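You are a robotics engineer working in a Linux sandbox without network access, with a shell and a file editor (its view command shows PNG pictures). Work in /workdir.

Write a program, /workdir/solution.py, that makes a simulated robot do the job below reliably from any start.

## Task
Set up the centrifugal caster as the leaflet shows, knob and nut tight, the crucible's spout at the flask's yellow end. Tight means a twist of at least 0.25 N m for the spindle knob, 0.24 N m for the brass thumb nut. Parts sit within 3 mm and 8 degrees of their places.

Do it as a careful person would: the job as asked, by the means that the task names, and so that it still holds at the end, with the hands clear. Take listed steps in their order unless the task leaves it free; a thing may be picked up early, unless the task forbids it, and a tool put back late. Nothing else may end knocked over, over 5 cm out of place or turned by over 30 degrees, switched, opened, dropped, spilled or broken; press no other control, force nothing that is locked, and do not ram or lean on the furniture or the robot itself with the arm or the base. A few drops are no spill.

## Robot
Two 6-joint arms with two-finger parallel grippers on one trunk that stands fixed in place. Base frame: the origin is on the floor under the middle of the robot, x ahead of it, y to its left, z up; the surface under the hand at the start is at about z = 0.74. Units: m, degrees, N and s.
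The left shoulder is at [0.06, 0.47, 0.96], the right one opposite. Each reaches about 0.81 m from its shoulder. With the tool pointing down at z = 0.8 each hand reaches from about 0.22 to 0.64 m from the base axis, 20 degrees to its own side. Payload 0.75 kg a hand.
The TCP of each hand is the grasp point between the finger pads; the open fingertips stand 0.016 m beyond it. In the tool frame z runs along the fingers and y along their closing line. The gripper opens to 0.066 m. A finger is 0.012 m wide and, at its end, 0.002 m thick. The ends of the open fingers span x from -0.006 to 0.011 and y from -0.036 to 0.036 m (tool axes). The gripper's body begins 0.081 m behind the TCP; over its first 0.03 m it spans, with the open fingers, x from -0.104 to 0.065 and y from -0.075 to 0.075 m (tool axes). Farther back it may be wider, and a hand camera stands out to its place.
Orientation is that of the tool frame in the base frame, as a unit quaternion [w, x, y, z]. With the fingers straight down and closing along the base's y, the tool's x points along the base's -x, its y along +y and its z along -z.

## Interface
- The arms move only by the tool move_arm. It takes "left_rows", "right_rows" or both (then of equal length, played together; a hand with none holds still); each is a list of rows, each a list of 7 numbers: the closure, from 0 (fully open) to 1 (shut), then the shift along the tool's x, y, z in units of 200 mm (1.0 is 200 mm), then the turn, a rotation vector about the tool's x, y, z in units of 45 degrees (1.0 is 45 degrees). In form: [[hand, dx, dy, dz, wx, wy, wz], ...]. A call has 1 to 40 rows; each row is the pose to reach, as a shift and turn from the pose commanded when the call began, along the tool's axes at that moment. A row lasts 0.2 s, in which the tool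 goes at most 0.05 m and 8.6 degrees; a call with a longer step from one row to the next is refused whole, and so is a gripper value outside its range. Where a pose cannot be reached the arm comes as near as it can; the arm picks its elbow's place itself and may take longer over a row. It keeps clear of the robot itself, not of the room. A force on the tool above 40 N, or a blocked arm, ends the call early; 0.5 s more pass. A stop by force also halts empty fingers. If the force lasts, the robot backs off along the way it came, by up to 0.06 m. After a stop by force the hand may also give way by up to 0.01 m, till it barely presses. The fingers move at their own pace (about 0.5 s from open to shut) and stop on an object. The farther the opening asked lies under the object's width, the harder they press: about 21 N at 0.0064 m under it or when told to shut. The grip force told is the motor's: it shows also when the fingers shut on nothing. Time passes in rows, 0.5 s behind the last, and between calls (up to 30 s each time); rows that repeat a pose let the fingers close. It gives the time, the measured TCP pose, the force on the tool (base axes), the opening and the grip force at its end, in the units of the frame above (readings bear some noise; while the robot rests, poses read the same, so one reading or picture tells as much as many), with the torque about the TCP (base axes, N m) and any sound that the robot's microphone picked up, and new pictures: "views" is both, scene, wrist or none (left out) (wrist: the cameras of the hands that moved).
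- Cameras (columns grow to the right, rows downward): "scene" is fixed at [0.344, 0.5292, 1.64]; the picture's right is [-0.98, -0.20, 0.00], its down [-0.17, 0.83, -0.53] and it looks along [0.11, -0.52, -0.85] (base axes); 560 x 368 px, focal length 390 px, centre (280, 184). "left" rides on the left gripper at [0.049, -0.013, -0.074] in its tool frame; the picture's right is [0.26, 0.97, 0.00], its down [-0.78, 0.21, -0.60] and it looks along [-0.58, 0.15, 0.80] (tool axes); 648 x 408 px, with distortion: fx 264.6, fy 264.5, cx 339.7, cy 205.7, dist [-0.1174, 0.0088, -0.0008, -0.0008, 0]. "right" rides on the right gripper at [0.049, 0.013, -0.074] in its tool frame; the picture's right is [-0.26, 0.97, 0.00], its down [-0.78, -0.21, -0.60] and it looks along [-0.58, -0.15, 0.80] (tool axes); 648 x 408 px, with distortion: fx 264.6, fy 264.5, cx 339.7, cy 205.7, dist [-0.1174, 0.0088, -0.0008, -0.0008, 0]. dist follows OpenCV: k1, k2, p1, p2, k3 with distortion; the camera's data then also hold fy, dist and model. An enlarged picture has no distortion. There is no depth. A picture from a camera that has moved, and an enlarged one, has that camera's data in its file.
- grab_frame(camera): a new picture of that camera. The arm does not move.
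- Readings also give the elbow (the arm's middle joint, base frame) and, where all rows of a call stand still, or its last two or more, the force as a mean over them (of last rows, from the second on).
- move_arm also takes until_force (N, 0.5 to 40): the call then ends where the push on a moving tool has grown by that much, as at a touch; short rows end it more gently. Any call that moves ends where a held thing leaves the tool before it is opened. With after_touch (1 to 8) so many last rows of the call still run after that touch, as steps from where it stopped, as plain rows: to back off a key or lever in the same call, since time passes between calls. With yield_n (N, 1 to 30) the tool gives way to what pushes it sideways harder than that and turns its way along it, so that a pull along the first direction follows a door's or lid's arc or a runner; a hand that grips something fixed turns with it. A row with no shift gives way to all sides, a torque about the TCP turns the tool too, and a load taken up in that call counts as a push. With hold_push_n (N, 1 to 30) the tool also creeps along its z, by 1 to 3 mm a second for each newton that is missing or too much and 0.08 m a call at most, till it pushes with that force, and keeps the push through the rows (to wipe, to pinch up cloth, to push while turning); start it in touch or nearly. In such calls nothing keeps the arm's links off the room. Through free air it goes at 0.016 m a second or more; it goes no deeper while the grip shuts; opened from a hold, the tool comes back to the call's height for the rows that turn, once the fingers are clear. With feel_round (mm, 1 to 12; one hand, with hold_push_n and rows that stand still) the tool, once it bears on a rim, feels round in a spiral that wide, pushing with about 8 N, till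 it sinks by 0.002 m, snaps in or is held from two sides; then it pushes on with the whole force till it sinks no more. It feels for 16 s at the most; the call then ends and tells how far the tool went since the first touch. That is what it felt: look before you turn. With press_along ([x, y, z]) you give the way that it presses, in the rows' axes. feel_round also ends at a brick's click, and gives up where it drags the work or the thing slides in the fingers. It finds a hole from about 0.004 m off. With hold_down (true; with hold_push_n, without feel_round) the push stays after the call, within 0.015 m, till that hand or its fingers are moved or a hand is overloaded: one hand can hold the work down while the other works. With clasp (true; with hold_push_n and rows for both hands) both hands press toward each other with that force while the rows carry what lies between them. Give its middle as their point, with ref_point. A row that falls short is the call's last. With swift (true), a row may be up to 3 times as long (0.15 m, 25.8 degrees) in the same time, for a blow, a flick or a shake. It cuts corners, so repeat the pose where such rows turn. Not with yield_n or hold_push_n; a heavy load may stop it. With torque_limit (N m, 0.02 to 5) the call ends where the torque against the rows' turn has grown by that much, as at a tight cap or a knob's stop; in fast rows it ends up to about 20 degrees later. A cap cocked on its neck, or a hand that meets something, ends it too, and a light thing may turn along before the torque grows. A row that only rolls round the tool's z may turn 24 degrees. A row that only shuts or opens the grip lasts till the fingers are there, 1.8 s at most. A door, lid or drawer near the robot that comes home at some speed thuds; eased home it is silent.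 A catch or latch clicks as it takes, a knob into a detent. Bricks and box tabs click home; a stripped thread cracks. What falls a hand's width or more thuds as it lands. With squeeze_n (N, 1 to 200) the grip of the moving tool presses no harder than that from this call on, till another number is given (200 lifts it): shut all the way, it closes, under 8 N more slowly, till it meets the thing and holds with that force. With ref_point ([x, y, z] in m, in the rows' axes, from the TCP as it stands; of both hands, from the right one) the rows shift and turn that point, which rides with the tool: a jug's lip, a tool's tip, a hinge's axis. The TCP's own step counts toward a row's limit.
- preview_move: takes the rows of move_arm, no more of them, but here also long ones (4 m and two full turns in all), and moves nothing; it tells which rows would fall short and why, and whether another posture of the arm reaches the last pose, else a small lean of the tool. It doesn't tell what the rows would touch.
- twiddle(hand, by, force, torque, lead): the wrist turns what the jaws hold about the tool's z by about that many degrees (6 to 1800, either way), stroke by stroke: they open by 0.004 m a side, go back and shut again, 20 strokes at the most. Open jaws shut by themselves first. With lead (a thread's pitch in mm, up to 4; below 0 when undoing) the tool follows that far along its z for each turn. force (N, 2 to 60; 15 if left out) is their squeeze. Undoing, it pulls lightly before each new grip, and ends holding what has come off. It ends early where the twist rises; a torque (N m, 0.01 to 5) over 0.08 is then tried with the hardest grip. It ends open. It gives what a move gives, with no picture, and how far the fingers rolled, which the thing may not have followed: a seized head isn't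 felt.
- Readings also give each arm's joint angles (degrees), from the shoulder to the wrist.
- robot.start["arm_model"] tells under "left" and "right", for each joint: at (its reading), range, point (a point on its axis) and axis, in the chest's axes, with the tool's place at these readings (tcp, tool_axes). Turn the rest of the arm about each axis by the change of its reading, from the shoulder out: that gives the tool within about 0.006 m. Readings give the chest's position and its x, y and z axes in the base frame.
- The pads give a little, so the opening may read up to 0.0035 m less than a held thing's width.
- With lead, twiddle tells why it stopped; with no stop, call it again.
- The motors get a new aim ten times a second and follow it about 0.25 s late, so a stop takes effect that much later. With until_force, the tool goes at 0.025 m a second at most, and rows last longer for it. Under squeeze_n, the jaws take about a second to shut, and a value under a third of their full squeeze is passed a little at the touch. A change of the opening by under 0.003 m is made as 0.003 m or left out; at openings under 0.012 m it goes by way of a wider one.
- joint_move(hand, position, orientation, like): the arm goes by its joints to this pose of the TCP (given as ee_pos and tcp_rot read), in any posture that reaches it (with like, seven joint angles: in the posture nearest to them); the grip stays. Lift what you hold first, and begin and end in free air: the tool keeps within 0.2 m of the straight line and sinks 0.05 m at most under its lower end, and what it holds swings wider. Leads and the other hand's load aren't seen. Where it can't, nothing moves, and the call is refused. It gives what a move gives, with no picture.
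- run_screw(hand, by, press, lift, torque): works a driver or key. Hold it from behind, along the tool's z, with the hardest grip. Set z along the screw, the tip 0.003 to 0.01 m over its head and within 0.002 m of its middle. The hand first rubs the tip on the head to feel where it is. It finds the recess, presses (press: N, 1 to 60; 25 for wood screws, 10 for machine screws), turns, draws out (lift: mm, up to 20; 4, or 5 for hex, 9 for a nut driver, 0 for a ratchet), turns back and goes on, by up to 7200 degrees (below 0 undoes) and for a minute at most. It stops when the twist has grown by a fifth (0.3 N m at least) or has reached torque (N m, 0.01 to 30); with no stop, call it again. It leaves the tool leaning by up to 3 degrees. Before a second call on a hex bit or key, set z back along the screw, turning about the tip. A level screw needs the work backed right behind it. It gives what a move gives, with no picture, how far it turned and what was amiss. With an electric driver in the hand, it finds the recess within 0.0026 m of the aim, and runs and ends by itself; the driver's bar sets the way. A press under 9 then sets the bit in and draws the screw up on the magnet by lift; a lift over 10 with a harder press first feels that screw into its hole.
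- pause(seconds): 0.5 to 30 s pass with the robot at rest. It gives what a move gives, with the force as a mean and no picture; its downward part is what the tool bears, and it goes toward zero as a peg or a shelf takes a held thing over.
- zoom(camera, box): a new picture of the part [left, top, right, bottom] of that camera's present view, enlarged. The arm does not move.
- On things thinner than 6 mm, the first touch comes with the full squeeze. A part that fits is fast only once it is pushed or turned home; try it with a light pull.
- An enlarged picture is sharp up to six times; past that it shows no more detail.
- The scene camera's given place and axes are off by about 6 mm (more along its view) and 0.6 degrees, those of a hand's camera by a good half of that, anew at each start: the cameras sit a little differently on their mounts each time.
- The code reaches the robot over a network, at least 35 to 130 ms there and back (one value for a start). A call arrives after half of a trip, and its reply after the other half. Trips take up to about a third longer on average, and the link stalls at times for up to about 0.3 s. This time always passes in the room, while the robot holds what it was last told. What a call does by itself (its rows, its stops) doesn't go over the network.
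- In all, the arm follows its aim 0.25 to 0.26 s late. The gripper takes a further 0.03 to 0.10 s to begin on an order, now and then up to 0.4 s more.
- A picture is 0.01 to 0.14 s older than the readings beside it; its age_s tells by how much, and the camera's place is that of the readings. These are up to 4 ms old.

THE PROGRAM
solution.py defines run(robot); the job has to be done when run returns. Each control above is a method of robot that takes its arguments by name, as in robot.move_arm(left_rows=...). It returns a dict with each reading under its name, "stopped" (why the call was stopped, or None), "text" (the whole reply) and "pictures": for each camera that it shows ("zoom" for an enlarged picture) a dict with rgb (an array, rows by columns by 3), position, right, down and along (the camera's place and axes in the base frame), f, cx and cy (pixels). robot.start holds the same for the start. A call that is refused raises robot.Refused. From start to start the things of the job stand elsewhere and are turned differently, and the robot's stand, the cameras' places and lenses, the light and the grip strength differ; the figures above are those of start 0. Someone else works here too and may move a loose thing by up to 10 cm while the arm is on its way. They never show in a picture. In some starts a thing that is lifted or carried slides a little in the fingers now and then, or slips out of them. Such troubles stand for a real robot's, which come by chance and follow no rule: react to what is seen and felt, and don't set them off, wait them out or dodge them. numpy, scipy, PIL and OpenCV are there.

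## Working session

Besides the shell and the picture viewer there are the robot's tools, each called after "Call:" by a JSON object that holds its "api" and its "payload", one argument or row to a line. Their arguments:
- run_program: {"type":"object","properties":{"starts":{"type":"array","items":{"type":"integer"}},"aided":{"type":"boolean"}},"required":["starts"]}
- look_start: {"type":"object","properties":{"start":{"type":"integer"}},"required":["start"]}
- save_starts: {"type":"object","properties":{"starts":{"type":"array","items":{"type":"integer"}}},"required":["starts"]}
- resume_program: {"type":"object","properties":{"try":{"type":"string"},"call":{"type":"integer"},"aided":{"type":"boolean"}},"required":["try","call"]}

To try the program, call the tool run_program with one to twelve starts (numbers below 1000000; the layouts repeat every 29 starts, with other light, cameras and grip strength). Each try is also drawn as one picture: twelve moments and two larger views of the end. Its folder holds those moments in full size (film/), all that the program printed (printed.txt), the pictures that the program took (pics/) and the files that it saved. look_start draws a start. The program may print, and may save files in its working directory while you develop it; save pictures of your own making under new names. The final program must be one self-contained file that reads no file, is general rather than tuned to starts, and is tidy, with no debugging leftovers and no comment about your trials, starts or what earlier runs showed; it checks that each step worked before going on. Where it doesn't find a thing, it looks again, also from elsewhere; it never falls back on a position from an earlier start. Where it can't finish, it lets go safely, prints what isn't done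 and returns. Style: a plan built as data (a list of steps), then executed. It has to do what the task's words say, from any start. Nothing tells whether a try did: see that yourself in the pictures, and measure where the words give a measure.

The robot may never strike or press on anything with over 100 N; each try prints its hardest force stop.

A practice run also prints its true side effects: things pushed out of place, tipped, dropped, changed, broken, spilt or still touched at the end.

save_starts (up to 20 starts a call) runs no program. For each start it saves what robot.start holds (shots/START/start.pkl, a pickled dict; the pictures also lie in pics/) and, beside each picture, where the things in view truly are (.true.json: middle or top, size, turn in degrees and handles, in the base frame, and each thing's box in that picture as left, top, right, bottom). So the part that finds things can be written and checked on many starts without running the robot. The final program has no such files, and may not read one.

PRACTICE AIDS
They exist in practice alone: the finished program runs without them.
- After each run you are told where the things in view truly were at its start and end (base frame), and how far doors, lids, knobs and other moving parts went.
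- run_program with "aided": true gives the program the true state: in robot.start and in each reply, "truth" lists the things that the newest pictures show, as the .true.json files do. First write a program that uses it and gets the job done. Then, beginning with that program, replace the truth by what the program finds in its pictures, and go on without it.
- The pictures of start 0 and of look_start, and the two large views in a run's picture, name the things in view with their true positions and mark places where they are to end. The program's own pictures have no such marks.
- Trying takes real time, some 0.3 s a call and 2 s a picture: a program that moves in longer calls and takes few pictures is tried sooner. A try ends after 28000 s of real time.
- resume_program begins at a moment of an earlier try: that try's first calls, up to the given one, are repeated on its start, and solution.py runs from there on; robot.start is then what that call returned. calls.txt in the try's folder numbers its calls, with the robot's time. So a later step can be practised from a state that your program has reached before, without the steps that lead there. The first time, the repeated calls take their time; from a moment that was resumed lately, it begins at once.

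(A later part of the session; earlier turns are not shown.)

```bash
cd /workdir && cat src/i_skills.py
```

```text
# ------------------------------------------------------------------ the skills

PITCH = 1.5 * MM
PLAY = slack(0.4, 0.2, 0.1, 1.5)
JOINT_DRAG = 0.15
RUBS = np.array([(3.5, 0), (4.5, 2.5), (3.5, 0), (6, 3), (4, 1), (8, 2)]) * MM


class Seat(namedtuple("Seat", "anchor place entries loose aside swing")):
    """A part's place on the base or the arm, and the way there as the plan gives it."""

    @property
    def T(self):
        return self.anchor.T @ self.place

    def turned(self, angle):
        return self._replace(place=self.place @ pose(R=rz(angle)))

    def holding(self, hand, height, short=0.0):
        """The tool's pose that holds its part at this height over the seat, or so much nearer to the shoulder."""
        tool = self.T @ pose(UP * height) @ inv(hand.held.T)
        return pose(short * unit((hand.shoulder - wrist_of(tool)) * (1, 1, 0))) @ tool

    def miss(self, hand):
        return between(self.T, hand.T @ hand.held.T)

    def catches(self, T):
        """Whether a part at T is on the seat's pin or within its rim."""
        miss = between(self.T, T)
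        return norm(miss[:2]) < 6 * MM and -0.01 < miss[2] < self.entries[0] - 3 * MM

    def bears(self, T):
        """Whether a part at T sits on the seat; one that is down on its pins is centred by them."""
        miss = between(self.T, T)
        return norm(miss[:2]) < (2.5 if self.loose else 5) * MM and abs(miss[2]) < 3 * MM and norm(miss[3:]) < 6 * DEG


class Fitter(Workplace):
    """Takes parts from the bench and puts them on the caster."""

    # -------------------------------------------------------------- taking and letting go

    def approach(self, hand, part, grasp):
        hand.grip(grasp.opening)
        self.travel(hand, backed(part.T, grasp, 0.06))
        for height, near, doubt in ((60, 15, 15), (24, 4, 5), (4, 3, 3)):
            hand.go(backed(part.T, grasp, height * MM), near * MM, near * MM, 0.01)
            if not self.sight(hand, part, doubt * MM):
                self.miss(part, hand)
                raise Trouble(f"the {part.name} is not where it was")
        hand.go(part.T @ grasp.G, 1.5 * MM, 1.2 * MM, 3 * MM)
        if norm(between(hand.T, part.T @ grasp.G)[:3]) > 4 * MM:
            self.misgrasps[part.name, hand, grasp.width] += 1
            raise Trouble(f"the fingers do not get to the {part.name}")

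    def pinch(self, hand, part, grasp):
        hand.grip(0.0)
        if abs(hand.gap + 1 * MM - grasp.width) > 3.5 * MM:
            self.misgrasps[part.name, hand, grasp.width] += 1
            raise Trouble(f"the fingers missed the {part.name}")

    def grab(self, part, move):
        hand, grasp = move.hand, move.grasp
        self.approach(hand, part, grasp)
        self.pinch(hand, part, grasp)
        middle = apply(inv(hand.T) @ part.T @ grasp.G, PAD)
        part.T, part.held = pose((0, -middle[1], 0)) @ inv(hand.T) @ part.T, True
        hand.held, hand.grasp, hand.load = part, grasp, part.load

    def lift(self, hand):
        part, grasp, lying = hand.held, hand.grasp, hand.T @ hand.held.T
        away = backed(hand.T @ inv(grasp.G), grasp, 0.04 if grasp.slant else 0.022)
        hand.follow(hand.line(away, 8 * MM), free=False)
        if hand.T[2, 3] < away[2, 3] - 0.013 and hand.effort(hand.q, hand.load) > 0.88:
            hand.strength *= min(hand.effort(hand.q, hand.load), 0.98)
            self.set_down(hand, flattened(hand.T @ part.T, lying[2, 3]))
            raise Trouble(f"the {part.name} is too heavy to lift from there")
        self.check_held(hand)

    def check_held(self, hand):
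        near = apply(hand.held.T, hand.held.shape.skin)
        self.find_held(hand, hand.picture(near[norm(near) < 0.1], 8 * MM))

    def let_go(self, hand):
        hand.grip(release_opening(hand.grasp))
        hand.empty()

    def lay_down(self, hand, goal):
        self.travel(hand, raised(goal, 0.02) @ inv(hand.held.T))
        try:
            self.check_held(hand)
        except Trouble:
            if not hand.holds():
                raise
        self.set_down(hand, goal)

    def set_down(self, hand, goal):
        part = hand.held
        hand.follow(hand.line(raised(goal, -2 * MM) @ inv(part.T), 4 * MM), free=False)
        if apply(hand.T @ part.T, part.shape.corners)[:, 2].min() > goal[2, 3] + 7 * MM:
            self.obstacles.append(Body(part.name, goal))
            raise Trouble(f"something lies where the {part.name} was to be laid")
        self.let_go(hand)
        part.T = flattened(part.T, goal[2, 3])
        hand.rise(0.03, 0.01)
        if not self.sight(hand, part, 8 * MM):
            self.miss(part, hand)
            raise Trouble(f"the {part.name} did not stay where it was laid")

    def shift(self, part, move):
        """Take a part to another place on the bench."""
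        self.grab(part, move)
        self.lift(move.hand)
        self.lay_down(move.hand, move.goal)

    def slide(self, part, move):
        """Draw a part nearer while the bench bears most of it."""
        self.grab(part, move)
        move.hand.load *= 0.35
        self.set_down(move.hand, move.goal)

    def put_aside(self, hand):
        grasp = hand.grasp._replace(G=inv(hand.held.T))
        move = stopover(self, Body(hand.held.name, hand.T @ hand.held.T), [Move(0, hand, grasp, None)])
        if not move.hand:
            raise Trouble(f"there is no place to lay the {hand.held.name} down")
        self.lay_down(hand, move.goal)

    def lower_anywhere(self, hand):
        """Let the held part down onto whatever is under it."""
        while apply(hand.T @ hand.held.T, hand.held.shape.corners)[:, 2].min() > BENCH + 3 * MM:
            height = hand.T[2, 3]
            hand.rise(-6 * MM)
            if hand.T[2, 3] > height - 2 * MM:
                break
        self.let_go(hand)

    # -------------------------------------------------------------- putting parts on the caster

    def caster(self):
        return {self.base: slack(), self.rotor: PLAY} if self.rotor else {self.base: slack()}

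    def around(self, hand, seat):
        """Points of the caster near a seat, and as far from it as it takes to see some past what is held."""
        skin = apply(seat.anchor.T, seat.anchor.shape.skin)
        shown = apply(seat.anchor.T, outline(hand.view, hand.T, seat.anchor, self.screens(hand))[0])
        return np.vstack([skin[norm(skin - seat.T[:3, 3]) < 0.07], shown[norm(shown - seat.T[:3, 3]).argsort()[:90]]])

    def look_at_seat(self, hand, seat, doubt):
        return self.look(hand, {seat.anchor: None, **self.caster()}, doubt, self.around(hand, seat))

    def hover(self, hand, seat):
        """Bring the held part over its seat, coming from the shoulder's side and looking on the way."""
        self.travel(hand, hand.eased(seat.holding(hand, seat.entries[0] + 0.03, seat.aside + 3 * MM)))
        seen = self.look_at_seat(hand, seat, 0.012)
        for height, short, near, pace in ((17, 0.4 * seat.aside, 4, 8), (7, 0, 2.5, 4)):
            hand.go(seat.holding(hand, seat.entries[0] + height * MM, short), near * MM, 4 * MM, pace * MM, 3)
            seen |= self.look_at_seat(hand, seat, near * MM if seen else 0.012)
        if not (seen or seat.aside):
            raise Trouble(f"the caster's {seat.anchor.name} does not show as it should")

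    def bring(self, hand, seat, height):
        heights = np.linspace(seat.miss(hand)[2], height, len(hand.line(seat.holding(hand, height), 2.5 * MM)) + 1)
        hand.follow([hand.eased(seat.holding(hand, z)) for z in heights[1:]], free=False)

    def enter(self, hand, seat):
        """Get the held part onto each pin, and past each rim, that it meets on its way down."""
        ways, tries = [(0, 0)] * 3 * seat.loose + list(RUBS), Counter()
        while True:
            miss = seat.miss(hand)
            ahead = seat.entries[seat.entries < miss[2] + 7 * MM * norm(miss[3:5]) + 2.5 * MM]
            if len(ahead) < len(seat.entries) and norm(miss[:2]) > 7 * MM:
                raise Trouble(f"the {hand.held.name} has come down beside its seat")
            if not len(ahead):
                return
            entry = ahead[0]
            if tries[entry] == len(ways):
                raise Trouble(f"the {hand.held.name} does not go on")
            if tries[entry] and miss[2] > entry - 1.8 * MM or miss[2] > entry + 9 * MM:
                self.bring(hand, seat, entry + 6 * MM)
                self.look_at_seat(hand, seat, 2 * MM)
            radius, short = ways[tries[entry]]
            if radius:
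                height = min(seat.miss(hand)[2], entry + 0.5 * MM)
                hand.rub(seat.holding(hand, height, short * (hand.load < HEAVY)), hand.held.T[:3, 3], radius)
            else:
                self.bring(hand, seat, entry - 6 * MM)
            self.look_at_seat(hand, seat, 2 * MM)
            tries[entry] += 1

    def swing_in(self, hand, seat):
        """Get the held part onto its first pin turned as suits the hand, and turn it back above the second."""
        def cost(angle):
            tool = seat.turned(angle).holding(hand, seat.entries[0] + 0.02)
            strain = strain_at(hand, hand.grasp, tool @ hand.held.T, 0.0, hand.load)
            return strain + 2 * abs(angle) if self.passes(hand, tool, 0.015) else np.inf

        swing = min((seat.swing * k / 3 for k in (0, 1, -1, 2, -2, 3, -3)), key=cost)
        first, height = seat.turned(swing)._replace(entries=seat.entries[:1]), seat.entries[1] + 5 * MM
        self.hover(hand, first)
        self.enter(hand, first)
        self.bring(hand, first, height)
        self.look_at_seat(hand, seat, 2 * MM)
        for angles in np.linspace(swing, 0, round(abs(swing) / (8 * DEG)) * 8).reshape(-1, 8):
            hand.follow([hand.eased(seat.turned(angle).holding(hand, height)) for angle in angles], free=False)
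            self.look_at_seat(hand, seat, 2 * MM)

    def lower(self, hand, seat):
        """Lower the held part onto its seat, a piece at a time, working it loose where it sticks."""
        lowest = 0.0 if seat.loose else -2 * MM
        for _ in range(8):
            height = max(seat.miss(hand)[2] - 0.016, lowest)
            self.bring(hand, seat, height)
            if seat.miss(hand)[2] > height + 6 * MM:
                hand.rub(seat.holding(hand, seat.miss(hand)[2]), hand.held.T[:3, 3], RUBS[0, 0])
                self.look_at_seat(hand, seat, 2 * MM)
            if seat.miss(hand)[2] < (3 if height == lowest else 1.5) * MM:
                return

    def centre(self, hand, seat):
        """Lift the held part and set it down again till it is in the middle of its seat."""
        for near in np.linspace(0.9, 1.8, 8) * MM:
            self.look_at_seat(hand, seat, 2 * MM)
            if norm(seat.miss(hand)[:2]) < near:
                return
            hand.follow([raised(hand.T, 3 * MM)] + [seat.holding(hand, height * MM) for height in (4, 4, 4, 2, 0.5)],
                        free=False)

    def mount(self, hand, seat):
        """Put the held part on its seat and let go."""
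        if not seat.catches(hand.T @ hand.held.T):
            self.lift(hand)
            (self.swing_in if seat.swing else self.hover)(hand, seat)
        self.enter(hand, seat)
        self.lower(hand, seat)
        if seat.loose:
            self.centre(hand, seat)
        self.let_go(hand)

    def inspect(self, hand, part, seat, pinned=False):
        """Rise till a part on the caster shows, and measure it: on its seat, where it was let go, or stuck or
        tilted on its way down. Of one that was let go down on its pins, fewer edges will do."""
        free = {part: slack(2, 3, 2, 6 * (part.kind.symmetry < ROUND)), **self.caster()}
        tilts = [np.eye(3)] + [turn(rz(k * np.pi / 4)[:, 0] * a * DEG) for k, a in product(range(8), (10, 22))]
        guesses = [[part.T]] + [[seat.T @ pose(UP * height, tilt) for tilt in tilts]
                                for height in np.arange(0, seat.entries[0] + 6 * MM, 5 * MM)]
        for _ in range(4):
            hand.rise(0.025, 6 * MM)
            part.T, screens = seat.T, self.screens(hand)
            if not in_sight(hand.view, hand.T, part, screens, 0.4):
                continue
            self.look_at_seat(hand, seat, 4 * MM)
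            focus = np.vstack([apply(seat.T, part.shape.corners), self.around(hand, seat)])
            if (self.look(hand, free, 3 * MM, focus) or pinned and part.support > 0.35) and seat.bears(part.T):
                return
            focus = np.vstack([focus, apply(raised(seat.T, seat.entries[0]), part.shape.corners)])
            picture = hand.picture(apply(inv(hand.T), focus), 0.015)
            settle(picture, hand.T, part, guesses, screens, 0.015)
            foot = apply(inv(seat.T) @ part.T, part.shape.skin[norm(part.shape.skin) < 0.04])
            if foot[:, 2].min() > -3.5 * MM and self.measure(hand, picture, free, 6):
                return
        part.T = seat.T
        self.miss(part, hand)
        raise Trouble(f"the {part.name} does not show on its seat")

    def search_seat(self, part, seat):
        """Look whether a part that has gone missing is on its seat."""
        _, hand, grasp, goal = best_move(self, part, None, seat.T)
        if hand:
            hand.grip(WIDEST)
            self.travel(hand, backed(goal, grasp, seat.entries[0] + 0.03))
            self.look_at_seat(hand, seat, 0.012)
            self.lost.remove(part)
            self.loose.append(part)
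            with suppress(Trouble):
                self.inspect(hand, part, seat)

    # -------------------------------------------------------------- turning a thread

    def stroke_for(self, part):
        """The hand, the grasp and the arc round the part's axis for the longest easy stroke."""
        best, yaws = (0.0, None, None, None), np.arange(-24, 24) * 7.5 * DEG
        for hand, lean in product(self.hands, LEANS[LEANS > 0]):
            grasp = grasp_for(PINCHES[part.name][0], 0.0, lean)
            poses = [pose(part.T[:3, 3], rz(yaw)) for yaw in yaws]
            arc = []
            for yaw, T in zip(yaws, poses):
                easy = strain_at(hand, grasp, T) < 3 and \
                    crowding(self, hand, part, grasp, raised(T, -9 * MM), False) < 2.5
                arc = (arc + [yaw])[-17:] if easy else []
                worth = len(arc) - 2 * grasp.cost
                if len(arc) > 3 and (worth > best[0] or not best[1]):
                    best = worth, hand, grasp, (arc[-1], arc[0])
        if not best[1]:
            raise Trouble(f"no hand can turn the {part.name}")
        return best[1:]

    def swing(self, hand, part, grasp, first, last):
        """Take the hand round the part's axis. Gives the twist against it at the end."""
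        yaws = np.linspace(first, last, int(abs(last - first) / (7.6 * DEG)) + 2)[1:]
        aims, _ = hand.leads([hand.readings_for(pose(part.T[:3, 3], rz(yaw)) @ grasp.G) for yaw in yaws])
        hand.send(aims + aims[-1:] * 2)
        return hand.reply[hand.side + "_ft_torque"][2]

    def screw(self, part, seat, twist):
        """Turn a knob or nut down its thread, stroke by stroke, till it takes more than this twist."""
        hand, grasp, (first, last) = self.stroke_for(part)
        self.approach(hand, part, grasp._replace(G=inv(part.T) @ pose(part.T[:3, 3], rz(first)) @ grasp.G))
        readings, peaks = [], []
        for _ in range(int(10 * 2 * np.pi / (first - last))):
            self.look(hand, {part: slack(0.3, 2, 0.1, 15), **self.caster()}, 3 * MM)
            near = between(seat.T, part.T)[2] < 2 * MM
            self.pinch(hand, part, grasp)
            drag = np.clip(np.percentile(readings, 30), 0.05, 0.25) if len(readings) > 4 else JOINT_DRAG
            yaw, felt = first, [0.0]
            while yaw > last + DEG and min(felt[-2:]) < 1.8 * twist:
                here, yaw = yaw, max(last, yaw - (7.5 if max(felt) > 0.08 else 15) * DEG) if near else last
                felt.append(self.swing(hand, part, grasp, here, yaw) - drag)
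            hand.grip(grasp.opening)
            readings += [felt[1] + drag] * (not near)
            peaks += [max(felt)] * bool(near and sorted(felt)[-2] > 1.1 * twist)
            if near and min(felt[-2:]) > 1.8 * twist or len(peaks) == 2:
                hand.rise(0.025, 6 * MM)
                return
            part.T = part.T @ pose(UP * PITCH * (yaw - first) / (2 * np.pi), rz(yaw - first))
            self.swing(hand, part, grasp, yaw, first)
            hand.go(pose(part.T[:3, 3], rz(first)) @ grasp.G, 2 * MM, 2 * MM, 3 * MM)
        raise Trouble(f"the {part.name} does not get tight")
```

```bash
cd /workdir && cat src/h_grasp.py src/g_place.py | head -c 29500
```

```text
# ------------------------------------------------------------------ choosing grasps

# Where the fingers take a part, in its own frame (mm, degrees): the place of the pads, the headings that
# they may lean toward, the part's width there, the least height of a fingertip, the opening to come with,
# the cants to choose from, and a cost.
Pinch = namedtuple("Pinch", "at headings width tip opening cants cost")
LEVEL, CANTED = (0,), (0, -7, 7)
PINCHES = {
    "arm": [Pinch((24, 0, 0), (0, 180), 40, 1, 54, (0, -4, 4, -8, 8), 0)],
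    "collar": [Pinch((0, 0, 0), (0,), 32, 1.5, 52, LEVEL, 0)],
    "knob": [Pinch((0, 0, 0), (22.5,), 41, 5, 58, LEVEL, 0)],
    "large weight": [Pinch((0, 0, 0), (0,), 52, 1.5, 66, LEVEL, 0)],
    "small weight": [Pinch((0, 0, 0), (0,), 40, 1.5, 58, LEVEL, 0)],
    "nut": [Pinch((0, 0, 0), (15,), 30.5, 3, 48, LEVEL, 0)],
    "carriage": [Pinch((0, 0, 0), (0,), 49.6, 2, 66, CANTED, 0), Pinch((29.6, 0, 0), (90, -90), 4.3, 10, 15, LEVEL, 1.5)],
    "cradle": [Pinch((0, 0, 0), (0,), 56, 5, 66, CANTED, 0), Pinch((0, 14, 0), (90, -90), 40, 2, 50, LEVEL, 0.5)],
    "crucible": [Pinch((2, 0, 20), (0, 180), 38, 12, 56, CANTED, 0)]
    + [Pinch((0.6, 14.5 * side, 17), (-90 * side,), 52.6, 11, 66, LEVEL, 2) for side in (-1, 1)],
    "flask": [Pinch((0, 0, 22), (0, 180), 50, 8, 66, (0, -8, 8, -16, 16, -22, 22), 0)],
}
# For sliding alone: the arm by its end plate or its rod, a disc with the shut fingertips in its hole.
DRAGS = {name: [Pinch((0.8, 0, 0), (0,), 0, KINDS[name].shape.corners[:, 2].max() / MM - 3.5, 0, CANTED, 2)]
         for name in ("collar", "knob", "large weight", "small weight", "nut")}
DRAGS["arm"] = [Pinch((179.5, 0, 0), (90, -90), 5, 22, 24, LEVEL, 2),
                Pinch((-120, 0, 0), (0, 90, 180, -90), 8, 20, 26, LEVEL, 2)]
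PAD = np.array([3.5, 0, 10]) * MM
TO_EDGE = 0.275  # from the caster's spindle to the front of the bench that it is bolted to
LEANS = np.arange(-24, 49, 4) * DEG
Grasp = namedtuple("Grasp", "G width opening cost slant")
Move = namedtuple("Move", "cost hand grasp goal")
NO_MOVE = Move(np.inf, None, None, None)


def grasp_for(pinch, heading, lean, cant=0.0):
    """G is the tool's pose in the part's frame."""
    R = tool_turn(heading, lean, cant)
    tips = oblong(-1.3, 8.7, -pinch.opening / 2, pinch.opening / 2, 15) @ R.T
    at = np.maximum(pinch.at - R @ PAD / MM, (-np.inf, -np.inf, pinch.tip - tips[:, 2].min()))
    cost = pinch.cost + ((lean / DEG - 10) / 30) ** 2 + 1.5 * (cant / DEG / max(*pinch.cants, 1)) ** 2
    return Grasp(pose(at * MM, R), pinch.width * MM, pinch.opening * MM, cost, 0.0)


@lru_cache(None)
def grasps(name, sliding):
    def clear(grasp):
        skin, jaws = apply(inv(grasp.G), shape.skin), jaws_shape(round(release_opening(grasp) / MM))
        return min(GRIPPER.distance(skin), shape.distance(apply(grasp.G, GRIPPER.skin))) > 4 * MM \
            and (jaws.distance(skin) > MM or not grasp.width)

    shape, pinches = KINDS[name].shape, PINCHES[name] + DRAGS.get(name, []) * sliding
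    return list(filter(clear, (grasp_for(pinch, heading * DEG, lean, cant * DEG) for pinch in pinches
                               for heading, lean, cant in product(pinch.headings, LEANS, pinch.cants)
                               if pinch.width or lean > 22 * DEG)))


def release_opening(grasp):
    return min(grasp.opening, grasp.width + 0.01)


def backed(T, grasp, height):
    """The tool's pose at this height on its way to a part at T: straight down, or slanting under the arm."""
    tool = T @ grasp.G
    return pose(height * (UP + grasp.slant * unit(tool[:3, 0] * (1, 1, 0)))) @ tool


def strain_at(hand, grasp, T, lift=0.04, load=0.0, taking=False):
    """The strain with a part at T and above it. The heavy arm may be tipped a little on its way onto the spindle."""
    on_bench = T[2, 3] < BENCH + 0.03
    for angle in np.arange(0, -13, -2.5) if load > HEAVY and not (taking or on_bench) else (0,):
        tool = hand.tipped(T @ grasp.G, T[:3, 3], angle * DEG) if angle else T @ grasp.G
        strain = hand.strain(tool, load, taking and on_bench)
        if strain < np.inf:
            strain = max(strain, hand.strain(raised(tool, lift), load))
        if strain < np.inf:
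            break
    return strain - angle


def stances(hand, part, grasp, T, taking, lift=0.04, below=np.inf):
    """The poses like T in which the hand reaches the part with this grasp, by their cost."""
    count = min(part.kind.symmetry, 24)
    alike = [T @ pose(R=rz(2 * np.pi * k / count)) for k in range(count)]
    costs = [(strain_at(hand, grasp, A, lift, part.load, taking), A) for A in alike]
    return sorted((stance for stance in costs if stance[0] < below), key=itemgetter(0))


def crowding(place, hand, part, grasp, T, taking):
    """The cost of tight room and a blocked view on the way to a part at T; infinite where there is no way."""
    fingers, body = 1.0, 1.0
    for height in (0.001 if taking else 0.004, 0.02, 0.04, 0.06):
        tool = backed(T, grasp, height)
        fingers, body = np.minimum((fingers, body), place.clearance(
            hand, tool, grasp.opening if taking else release_opening(grasp), part))
        if taking and height > 0.01 and T[2, 3] < BENCH + 0.03:
            fingers = min(fingers, place.gap_around(tool @ inv(grasp.G), part.shape, part) + 2 * MM)
        if fingers < 0.5 * MM or body < 3 * MM:
            return np.inf
    hidden = 0.0
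    if place.rotor:
        on_arm, (x, y, z) = inv(place.rotor.T) @ T, 0.7 * part.shape.corners.max(0)
        eye = (on_arm @ grasp.G @ hand.mount)[:3, 3]
        hidden = place.rotor.shape.hides(eye, apply(on_arm, oblong(-x, x, -y, y, z)), 0).mean()
    return max(0, 2 - body / 0.008) ** 2 + max(0, 1.25 - fingers / 0.004) ** 2 + 6 * hidden ** 2


def roomiest(place, hand, part, grasp, options, taking):
    """Of these stances the cheapest: its cost, the part's pose and the grasp, made slanting or narrow if need be."""
    best = np.inf, None, grasp
    slants = (0, 0.6, 1.4) if taking and place.rotor else (0,)
    openings = [grasp.opening] + [release_opening(grasp)] * (taking and release_opening(grasp) < grasp.opening)
    for (cost, T), slant, (narrow, opening) in product(options, slants, enumerate(openings)):
        if cost + slant + narrow < best[0]:
            varied = grasp._replace(slant=slant, opening=opening)
            cost += slant + narrow + crowding(place, hand, part, varied, T, taking)
            best = min(best, (cost, T, varied), key=itemgetter(0))
    return best


def moves(place, part, start, goal, lift=0.04):
    """The ways to take a part from `start` to `goal` in one grasp, cheapest first. Either may be None."""
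    def estimates(hand, grasp):
        """Ever closer lower bounds of the cost, and with the last one the move."""
        cost = grasp.cost + place.misgrasps[part.name, hand, grasp.width]
        yield cost, None
        ends = [(0, None)] if goal is None else stances(hand, part, grasp, goal, False, lift)
        begins = ends and ([(0, None)] if start is None else stances(hand, part, grasp, start, True))
        yield cost + (0.5 * begins[0][0] + ends[0][0] if begins else np.inf), None
        putting, end, _ = (0, None, None) if goal is None else roomiest(place, hand, part, grasp, ends, False)
        yield cost + putting + 0.5 * begins[0][0], None
        taking, begin, grasp = (0, None, grasp) if start is None else roomiest(place, hand, part, grasp, begins, True)
        alike = np.eye(4) if begin is None else inv(start) @ begin
        cost += putting + 0.5 * taking
        yield cost, Move(cost, hand, grasp._replace(G=alike @ grasp.G), None if goal is None else end @ inv(alike))

    queue = [(0, number, None, estimates(*choice))
             for number, choice in enumerate(product(place.hands, grasps(part.name, part.sliding)))]
    while queue and queue[0][0] < np.inf:
        _, number, move, further = heappop(queue)
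        if move:
            yield move
        else:
            cost, move = next(further)
            heappush(queue, (cost, number, move, further))


def free_poses(place, part):
    """Poses on the open bench, clear of the things, the arm's place and the bench's edge, each with a cost."""
    taken = np.ones(GRID.shape[:2], np.uint8)
    for thing in [thing for thing in place.things() if thing is not part] + [Body("arm", place.base.T)]:
        cells = (apply(thing.T, thing.shape.corners)[:, 1::-1] - GRID[0, 0, ::-1]) / CELL
        cv2.fillConvexPoly(taken, cv2.convexHull(cells.astype(np.int32)), 0)
    room = cv2.distanceTransform(taken, cv2.DIST_L2, 5) * CELL
    x, y = place.base.T[:2, 3]
    room[(GRID[..., 0] < max(0.2, x - TO_EDGE + 0.01)) | (GRID[..., 0] > x + 0.07) | (abs(GRID[..., 1] - y) > 0.36)] = 0
    yaws = np.arange(0, 2 * np.pi / part.kind.symmetry - 0.01, np.pi / (12 if part.name == "arm" else 6))
    poses = []
    for spot, yaw in product(GRID[::8, ::10][room[::8, ::10] > 0.03], yaws):
        T = pose((*spot, BENCH), rz(yaw))
        cells = ((apply(T, part.shape.skin)[:, :2] - GRID[0, 0]) / CELL).astype(int)
        least = room[tuple(np.clip(cells, 0, np.array(room.shape) - 1).T)].min()
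        brink = max(0, x - TO_EDGE + 0.11 - spot[0])
        if least > 8 * MM and brink < 0.06:
            poses.append(((max(0, 0.04 - least) / 0.02) ** 2 + (brink / 0.03) ** 2 + 2 * norm(spot - part.T[:2, 3]), T))
    return poses


def best_move(place, part, start, goal, lift=0.04):
    return next(moves(place, part, start, goal, lift), NO_MOVE)


def pickups(place, part, most=24):
    return list(islice(moves(place, part, part.T, None), most))


def stopover(place, part, firsts, then=NO_MOVE, toward=None):
    """The best move, with one of the `firsts` grasps, to a free place: one where the move `then` can begin,
    or one that is nearer to the hand `toward`."""
    options = free_poses(place, part) if firsts else []
    if toward:
        options = [(cost + 20 * abs(norm(T[:2, 3] - toward.shoulder[:2]) - 0.45), T) for cost, T in options
                   if norm((T - part.T)[:3, 3]) > 0.04]
    elif part.name == "flask" and place.rest:
        options = [(cost + 2, T) for cost, T in options]
        options += [(0, raised(place.rest.T @ pose(R=rz(a)), FLASK_ON_REST)) for a in (0, np.pi)]
    best = NO_MOVE
    for cost, T in sorted(options, key=itemgetter(0)):
        if then.hand and cost < best.cost:
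            stands = stances(then.hand, part, then.grasp, T, True, below=best.cost - cost)
            cost += roomiest(place, then.hand, part, then.grasp, stands, True)[0]
        for taking, hand, grasp, _ in firsts:
            extra = cost + taking - firsts[0].cost
            if extra < best.cost:
                stands = [(strain, A) for strain, A in stances(hand, part, grasp, T, False, below=best.cost - extra)
                          if hand.gets_to(A @ grasp.G)]
                putting, end, _ = roomiest(place, hand, part, grasp, stands, False)
                best = min(best, Move(extra + putting - 0.3, hand, grasp, end), key=itemgetter(0))
    return best


def slide_for(place, part):
    """The move that slides a part over the bench toward a shoulder, away from the trunk and from other things."""
    def awkward(T):
        at = apply(T, middle)
        reach = min(norm(at[:2] - each.shoulder[:2]) for each in place.hands)
        return max(reach, 0.5) + 2 * max(0, 0.29 - at[0]) - place.gap_around(T, part.shape, part)

    def clear(T):
        x, y, _ = T[:3, 3] - place.base.T[:3, 3]
        return (x > 0.06 - TO_EDGE or T[0, 3] > part.T[0, 3]) and (abs(y) < 0.3 or y * (T - part.T)[1, 3] < 0) \
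            and place.gap_around(T, part.shape, part) > least \
            and strain_at(hand, grasp, T) + crowding(place, hand, part, grasp, T, False) < np.inf

    part.sliding, middle = True, np.array(PINCHES[part.name][0].at) * MM
    firsts, best = pickups(place, part), NO_MOVE
    part.sliding, least = False, min(8 * MM, place.gap_around(part.T, part.shape, part) - MM)
    for (cost, hand, grasp, _), way, spin in product(firsts[::6], np.arange(16) * np.pi / 8, (0, -2, 2, -4, 4)):
        pivot, last = (part.T @ grasp.G)[:3, 3], awkward(part.T)
        arm = (pivot - apply(part.T, middle)) * (1, 1, 0)
        trail = np.cross(arm, rz(way)[:, 0])[2] / (arm @ arm + 0.008) + spin * (norm(arm) < 0.05)
        for distance in np.arange(1, 10) * 0.012:
            T = pose(pivot + rz(way)[:, 0] * distance, rz(trail * distance)) @ pose(-pivot) @ part.T
            if awkward(T) > last - 2 * MM or not clear(T):
                break
            last = awkward(T)
            best = min(best, Move(0.2 * cost + 0.1 * abs(spin) + 100 * last, hand, grasp, T), key=itemgetter(0))
    return best


# ------------------------------------------------------------------ what is where

FLASK_ON_REST = 6 * MM
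VIEWS = [(0.36, 0.10), (0.22, 0.12), (0.47, 0.15), (0.52, 0.30), (0.36, 0.32), (0.22, 0.33),
         (0.29, 0.02), (0.42, 0.23), (0.29, 0.22), (0.56, 0.42), (0.42, 0.45)]


def resting_height(body):
    return BENCH + FLASK_ON_REST * (body.name == "flask")


class Workplace:
    """The two hands and all that they have seen."""

    def __init__(self, robot):
        self.robot, self.hands = robot, [Hand(robot, side) for side in ("left", "right")]
        self.base, self.rotor, self.rest, self.leaflet, self.loose = None, None, None, None, []
        self.lost, self.obstacles, self.misgrasps = [], [], Counter()

    def things(self):
        return [body for body in [self.base, self.rotor, self.rest, self.leaflet] + self.loose + self.obstacles
                if body and not body.held]

    def screens(self, hand):
        return [hand.jaws()] + [body for body in [hand.held] + self.things() if body and body not in self.obstacles]

    def miss(self, part, hand):
        """Take in that a part is no longer where it was thought to be."""
        if part.held:
            hand.empty()
        self.loose.remove(part)
        self.lost.append(part)

    # -------------------------------------------------------------- moving clear of things

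    def gap_around(self, T, shape, skip=None, far=0.02):
        """The room between a shape at T and the things."""
        skin = apply(T, shape.skin)
        low, high = skin.min(0), skin.max(0)
        for thing in self.things():
            theirs, their_low, their_high = thing.extent()
            if thing is not skip and max(*(low - their_high), *(their_low - high)) < far:
                far = thing.shape.distance(apply(inv(thing.T), skin), far)
                far = shape.distance(apply(inv(T), theirs), far)
        return far

    def headroom(self, points):
        """The room over the bench and over low things that may stand beside the parts."""
        return (points[:, 2] - BENCH - 0.045 * (abs(points[:, 1] - self.base.T[1, 3]) > 0.41)).min()

    def clearance(self, hand, T, opening, skip=None):
        """The room around the fingers, and around the rest of the gripper and the forearm."""
        fingers = self.gap_around(T, jaws_shape(round(opening / MM)), skip)
        q = joints_for(hand.shoulder, T)
        forearm = self.gap_around(pose(wrist_of(T), rz(q[0]) @ ry(q[1] + q[2] - np.pi / 2)), FOREARM_SHAPE)
        return fingers, min(self.gap_around(T, GRIPPER, skip), forearm, self.headroom(apply(T, GRIPPER.skin)))

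    def crossing(self, hand, start, goal):
        """Poses from one to the other that are in reach, turning either way round, or None."""
        spin = Rotation.from_matrix(goal[:3, :3] @ start[:3, :3].T).as_quat()
        short = wrap(2 * np.arctan2(spin[2], spin[3]))
        for angle in (short, short - np.copysign(2 * np.pi, short)):
            rest = rotvec((rz(angle) @ start[:3, :3]).T @ goal[:3, :3])
            count = int(max(norm(wrist_of(goal) - wrist_of(start)) / 0.03, (abs(angle) + norm(rest)) / (6 * DEG))) + 2
            poses = [pose(wrist_of(start) * (1 - t) + wrist_of(goal) * t, rz(angle * t) @ start[:3, :3] @ turn(rest * t))
                     @ pose(UP * HAND) for t in np.linspace(0, 1, count)]
            path = np.array([hand.readings_for(T) for T in poses])
            if (abs(np.clip(path, *JOINT_RANGE) - path)[1:, 3:] == 0).all() and abs(np.diff(path, axis=0)).max() < 1:
                return poses
        if not hand.held:
            first, last = hand.readings_for(start), hand.readings_for(goal)
            return [hand.true_pose(q) for q in np.linspace(first, last, int(abs(last - first).max() / (5 * DEG)) + 2)]

    def passes(self, hand, T, room):
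        jaws = jaws_shape(round(hand.gap / MM))
        if min(*self.clearance(hand, T, hand.gap), self.headroom(apply(T, jaws.corners))) < room \
                or hand.trunk_room(hand.readings_for(T)) < 4 * MM:
            return False
        if not hand.held:
            return True
        skin = apply(T @ hand.held.T, hand.held.shape.skin)
        return min(self.gap_around(T @ hand.held.T, hand.held.shape), self.headroom(skin),
                   np.maximum(skin[:, 0] - TRUNK_FRONT, skin[:, 2] - TRUNK_TOP).min() + 0.01) >= room

    def travel(self, hand, goal):
        """Up, across at the lowest height that clears everything, and down to the goal."""
        for other in self.hands:
            if other is not hand and goal is not hand.home and norm((other.T - other.home)[:3, 3]) > 0.06:
                self.travel(other, other.home)
        start = hand.T
        for height in np.arange(min(start[2, 3], goal[2, 3]), 1.12, 0.02):
            ends = [raised(T, max(0, height - T[2, 3])) for T in (start, goal)]
            poses = self.crossing(hand, *ends)
            if poses and (not self.base or all(self.passes(hand, T, 0.016) for T in poses)):
                down = np.linspace(ends[1][2, 3] - goal[2, 3], 0, int((ends[1][2, 3] - goal[2, 3]) / 0.02) + 2)
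                if hand.held:
                    hand.follow(hand.line(ends[0]))
                hand.follow(hand.line(ends[0], 0.03) + poses + [raised(goal, dz) for dz in down])
                return
        raise Trouble(f"the {hand.side} hand has no clear way")

    # -------------------------------------------------------------- looking

    def measure(self, hand, picture, free, reach, start=None):
        """Fit the bodies and the hand's pose to a picture; keep the result if the first body fits."""
        bodies, before = list(free), {body: body.T for body in free}
        carrier, covariance = fit([picture], hand.T, slack(8, 8, 2.5, 2.5), free, self.screens(hand), reach, start)
        first = bodies[0]
        if first in self.loose and first.kind.symmetry == 1:
            wrong = first.support < 0.48 or marks_support(picture, carrier, first, self.screens(hand)) < 0.42
        else:
            wrong = first.support < (0.55 if first in self.loose else 0.5)
        if wrong or first.seen < 40:
            for body in bodies:
                body.T = before[body]
            return False
        hand.learn(carrier, 6 * covariance[:6, :6] + np.diag(slack(0.1, 0.1, 0.05, 0.05) ** 2))
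        change = covariance[6:, :6] @ np.linalg.solve(covariance[:6, :6], between(carrier, hand.T))
        for body, x in zip(bodies, change.reshape(-1, 6)):
            body.T = body.T @ step(x)
        return True

    def look(self, hand, free, doubt, focus=None):
        """Look closely at the first of these bodies, which may seem off by `doubt`, and at what is held."""
        target = next(iter(free))
        focus = apply(target.T, target.shape.corners) if focus is None else focus
        points = apply(inv(hand.T), focus)
        if hand.held:
            near = apply(hand.held.T, hand.held.shape.skin)
            points = np.vstack([points, near[norm(near) < 0.07]])
        picture = hand.picture(points, doubt + 3 * MM)
        if hand.held:
            self.find_held(hand, picture)
        expected, middle = target.T, focus.mean(0)
        ray = middle - (hand.T @ hand.mount)[:3, 3]
        start = None
        if doubt > 3 * MM:
            spins = (0,) if target.kind.symmetry == ROUND or doubt < 8 * MM else (-4 * DEG, 0, 4 * DEG)
            depths = np.linspace(-doubt, doubt, 2 * int(doubt / norm(ray) * 25) + 3) * 0.7
            snap(picture, hand.T, target, [pose(middle + unit(ray) * depth, rz(spin)) @ pose(-middle) @ expected
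                                           for depth, spin in product(depths, spins)], self.screens(hand), doubt)
            if target.name == "arm" and target in self.loose:
                slide_along(picture, hand.T, target, self.screens(hand), doubt)
            start, target.T = expected @ inv(target.T) @ hand.T, expected
        depths = apply(in_camera(picture, hand.T, target), outline(picture, hand.T, target, most=100)[0])[:, 2]
        return self.measure(hand, picture, free, 3.5 * MM * picture.f / np.median([*depths, norm(ray)]), start)

    def find_held(self, hand, picture):
        """Measure how the part sits in the fingers, where it may have slid or swung."""
        part, screens = hand.held, self.screens(hand)
        if not hand.holds():
            raise Trouble(f"the {part.name} is not in the fingers")
        if not in_sight(picture, hand.T, part, screens, 0.35):
            return
        before, swings = part.T, [(0,), (-6, -3, 3, 6), (-24, -18, -12), (12, 18, 24)]
        settle(picture, hand.T, part, [[pose(PAD, ry(a * DEG)) @ pose(-PAD) @ before for a in group] for group in swings],
               screens, 8 * MM)
        if part.support < 0.4:
            part.T = before
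            raise Trouble(f"the {part.name} does not show in the fingers")

    def sight(self, hand, part, doubt):
        """Look closely at a part that lies on the bench, or at the stretch of it near the fingers."""
        skin = apply(part.T, part.shape.skin)
        away = norm(skin - hand.T[:3, 3])
        free = {part: slack(15, 0.2, 0.1, 8 * (part.kind.symmetry < ROUND))}
        return self.look(hand, free, doubt, skin[away < np.hypot(away.min(), 0.08)])

    # -------------------------------------------------------------- searching

    def search(self, hand, picture, name):
        """The thing of this name that the picture shows and a closer look confirms, or None."""
        screens, kind, found = self.screens(hand), KINDS[name], []
        view = PlanView(picture, hand.T, [body for body in screens if body is not self.rest])
        if self.base:
            view.seen &= (abs(GRID - self.base.T[:2, 3] + (0.1, 0)) < (0.38, 0.45)).all(-1)
        for poses in view.guesses(kind, 8):
            body = Body(name, poses[0])
            score = snap(picture, hand.T, body, [raised(T, resting_height(body) - BENCH) for T in poses], screens, 0.01)
            if score > (0.25 if kind.tint == GREEN else 0.42) and share_seen(picture, hand.T, body, screens) > 0.6:
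                found.append((score, body))
        for _, body in sorted(found, key=lambda guess: -guess[0])[:3]:
            close = hand.picture(apply(inv(hand.T) @ body.T, body.shape.corners), 0.012)
            if self.confirm(hand, close, body, screens, view.bench):
                return body, close
        return None, None

    def confirm(self, hand, picture, body, screens, bench):
        """Whether the body, as it is or turned to look much alike, has the picture's edges and its own tint."""
        marked, results = body.kind.symmetry == 1 and body.name != "base", []
        alike = body.shape.end_for_end if marked else pose(R=rz(np.pi / 2))
        for guess in [body.T, body.T @ alike][:1 + (body.kind.symmetry <= 2)]:
            snap(picture, hand.T, body, [guess @ pose(R=rz(a * DEG)) for a in (-6, -3, -1.5, 0, 1.5, 3, 6)],
                 screens, 0.012)
            if body.name == "arm":
                fit([picture], hand.T, slack(), {body: slack(8, 8, 1, 4)}, screens, 14)
                slide_along(picture, hand.T, body, screens, 0.08)
            for reach in (14, 7):
                fit([picture], hand.T, slack(), {body: slack(8, 8, 3, 4)}, screens, reach)
            marks = np.nan_to_num(marks_support(picture, hand.T, body, screens)) if marked else 1
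            results.append((marks, body.support, body.T))
        marks, body.support, body.T = max(results, key=lambda result: result[0] + result[1])
        x, y, z, length, width = np.array(body.kind.patch) * MM
        spots = [(x + a * length, y + b * width, z) for a, b in product(np.linspace(-0.42, 0.42, 8), repeat=2)]
        uv = picture.project(apply(in_camera(picture, hand.T, body), spots))
        u, v = uv[picture.shows(uv)].astype(int).T
        tinted = (likeness(picture.tone[v, u] @ TINT.T - bench, body.kind.tint) > 0.2).sum() > 0.25 * len(spots)
        lies = abs(body.T[2, 3] - resting_height(body)) < (0.025 if self.base else 0.07) and tilt_of(body.T) < 12 * DEG
        return marks > 0.5 and body.support > (0.45 if body.name == "arm" else 0.6) and tinted and lies

    def views(self, near=None):
        """The hands' places for a look at the bench; those that show the point `near` come first."""
        views = [(hand, pose((x, y * hand.sign, 1.02), DOWN)) for some in (VIEWS[:3], VIEWS[3:6], VIEWS[6:])
                 for hand in self.hands for x, y in some]
        return views if near is None else sorted(views, key=lambda view: norm(view[1][:2, 3] + (0.08, 0) - near[:2]))

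    def pictures(self, views):
        """Go to one view after another and give the hand with its picture."""
        for hand, view in views:
            hand.grip(WIDEST)
            self.travel(hand, view)
            if hand.mount is not hand.told_mount or hand.calibrate():
                yield hand, hand.picture()

    def find_base(self):
        """Find the caster's base, and set the readings of both hands right by it."""
        for finder, picture in self.pictures(self.views()):
            rough, _ = self.search(finder, picture, "base")
            if rough and all(self.orient(hand, rough.T[:3, 3]) for hand in
                             sorted(self.hands, key=lambda hand: norm(hand.shoulder - rough.T[:3, 3]))):
                return
            self.base = None
        raise Trouble("the caster's base is not to be seen")

    def orient(self, hand, spot):
        """Look at the base from the hand's own side. The first hand to see it fixes its pose."""
        heading = np.arctan2(*(spot - hand.shoulder)[1::-1])
        views = [(hand, pose((*spot[:2], 0.98), rz(heading + aside * DEG)) @ pose((-back, 0, 0), tool_turn(0, 0.4)))
                 for back, aside in ((0.08, 0), (0.1, 15), (0.1, -15), (0.13, 0), (0.16, 0), (0.2, 0))]
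        for _, picture in self.pictures(view for view in views if hand.strain(view[1]) < np.inf):
            known, self.base = self.base, None
            seen, close = self.search(hand, picture, "base")
            self.base = known or seen and self.base_with_pin(hand, seen.T)
            if seen and self.base:
                ends = round(wrap(yaw_of(self.base.T) - yaw_of(seen.T)) / np.pi)
                start = self.base.T @ inv(seen.T @ pose(R=rz(ends * np.pi))) @ hand.T
                if self.measure(hand, close, {self.base: slack()}, 6, start):
                    return True
            self.base = known
        return False

    def base_with_pin(self, hand, T):
        """The base seen at T, put level on the bench and turned the way that its drive pin shows, or None."""
        ends = [T, T @ pose(R=rz(np.pi))]
        hub = hand.picture(apply(inv(hand.T) @ T, circle(36, 66) * MM))
        contrasts = np.array([pin_contrast(hub, hand, end) for end in ends])
        if not contrasts.max() > 2 * contrasts.min():
            return None
        T = ends[contrasts.argmax()]
        level = flattened(T) @ inv(T) @ hand.T
        return Body("base", flattened(pose(wrist_of(hand.T) - wrist_of(level)) @ T))

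    def survey(self, names, near=None):
        """Look from one place after another till these things are found. Gives what is still missing."""
        names = list(names)
        for hand, picture in self.pictures(self.views(near) if names else ()):
            if share_seen(picture, hand.T, self.base, self.screens(hand)) > 0.5:
                self.look(hand, {self.base: slack()}, 0.015)
            for name in list(names):
                body, _ = self.search(hand, picture, name)
                if body and self.take_in(body, (hand.T @ hand.mount)[:3, 3]):
                    names.remove(name)
            if not names:
                break
        return names

    def take_in(self, body, eye):
        """Put a part that an eye has seen on the bench, unless a known thing is there."""
        ray = body.T[:3, 3] - eye
        body.T = pose(eye + ray * (resting_height(body) - eye[2]) / ray[2], rz(yaw_of(body.T)))
        if self.gap_around(body.T, body.shape, self.rest) < -5 * MM or \
                any(norm((body.T - other.T)[:3, 3]) < 0.02 for other in self.loose):
            return False
        self.loose.append(body)
        if body.name == "flask" and not self.rest:
            self.rest = Body("rest", flattened(body.T), shape=FLASK_REST)
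        return True

    def find_leaflet(self):
        """Find the leaflet's stand with the scene camera, which the known things set right."""
        scene = self.robot.start["pictures"]["scene"]
        camera, pictures = camera_pose(scene), [Picture(scene)]
        for hand in self.hands:
            self.travel(hand, hand.home)
            picture = Picture(self.robot.grab_frame(camera="scene")["pictures"
```

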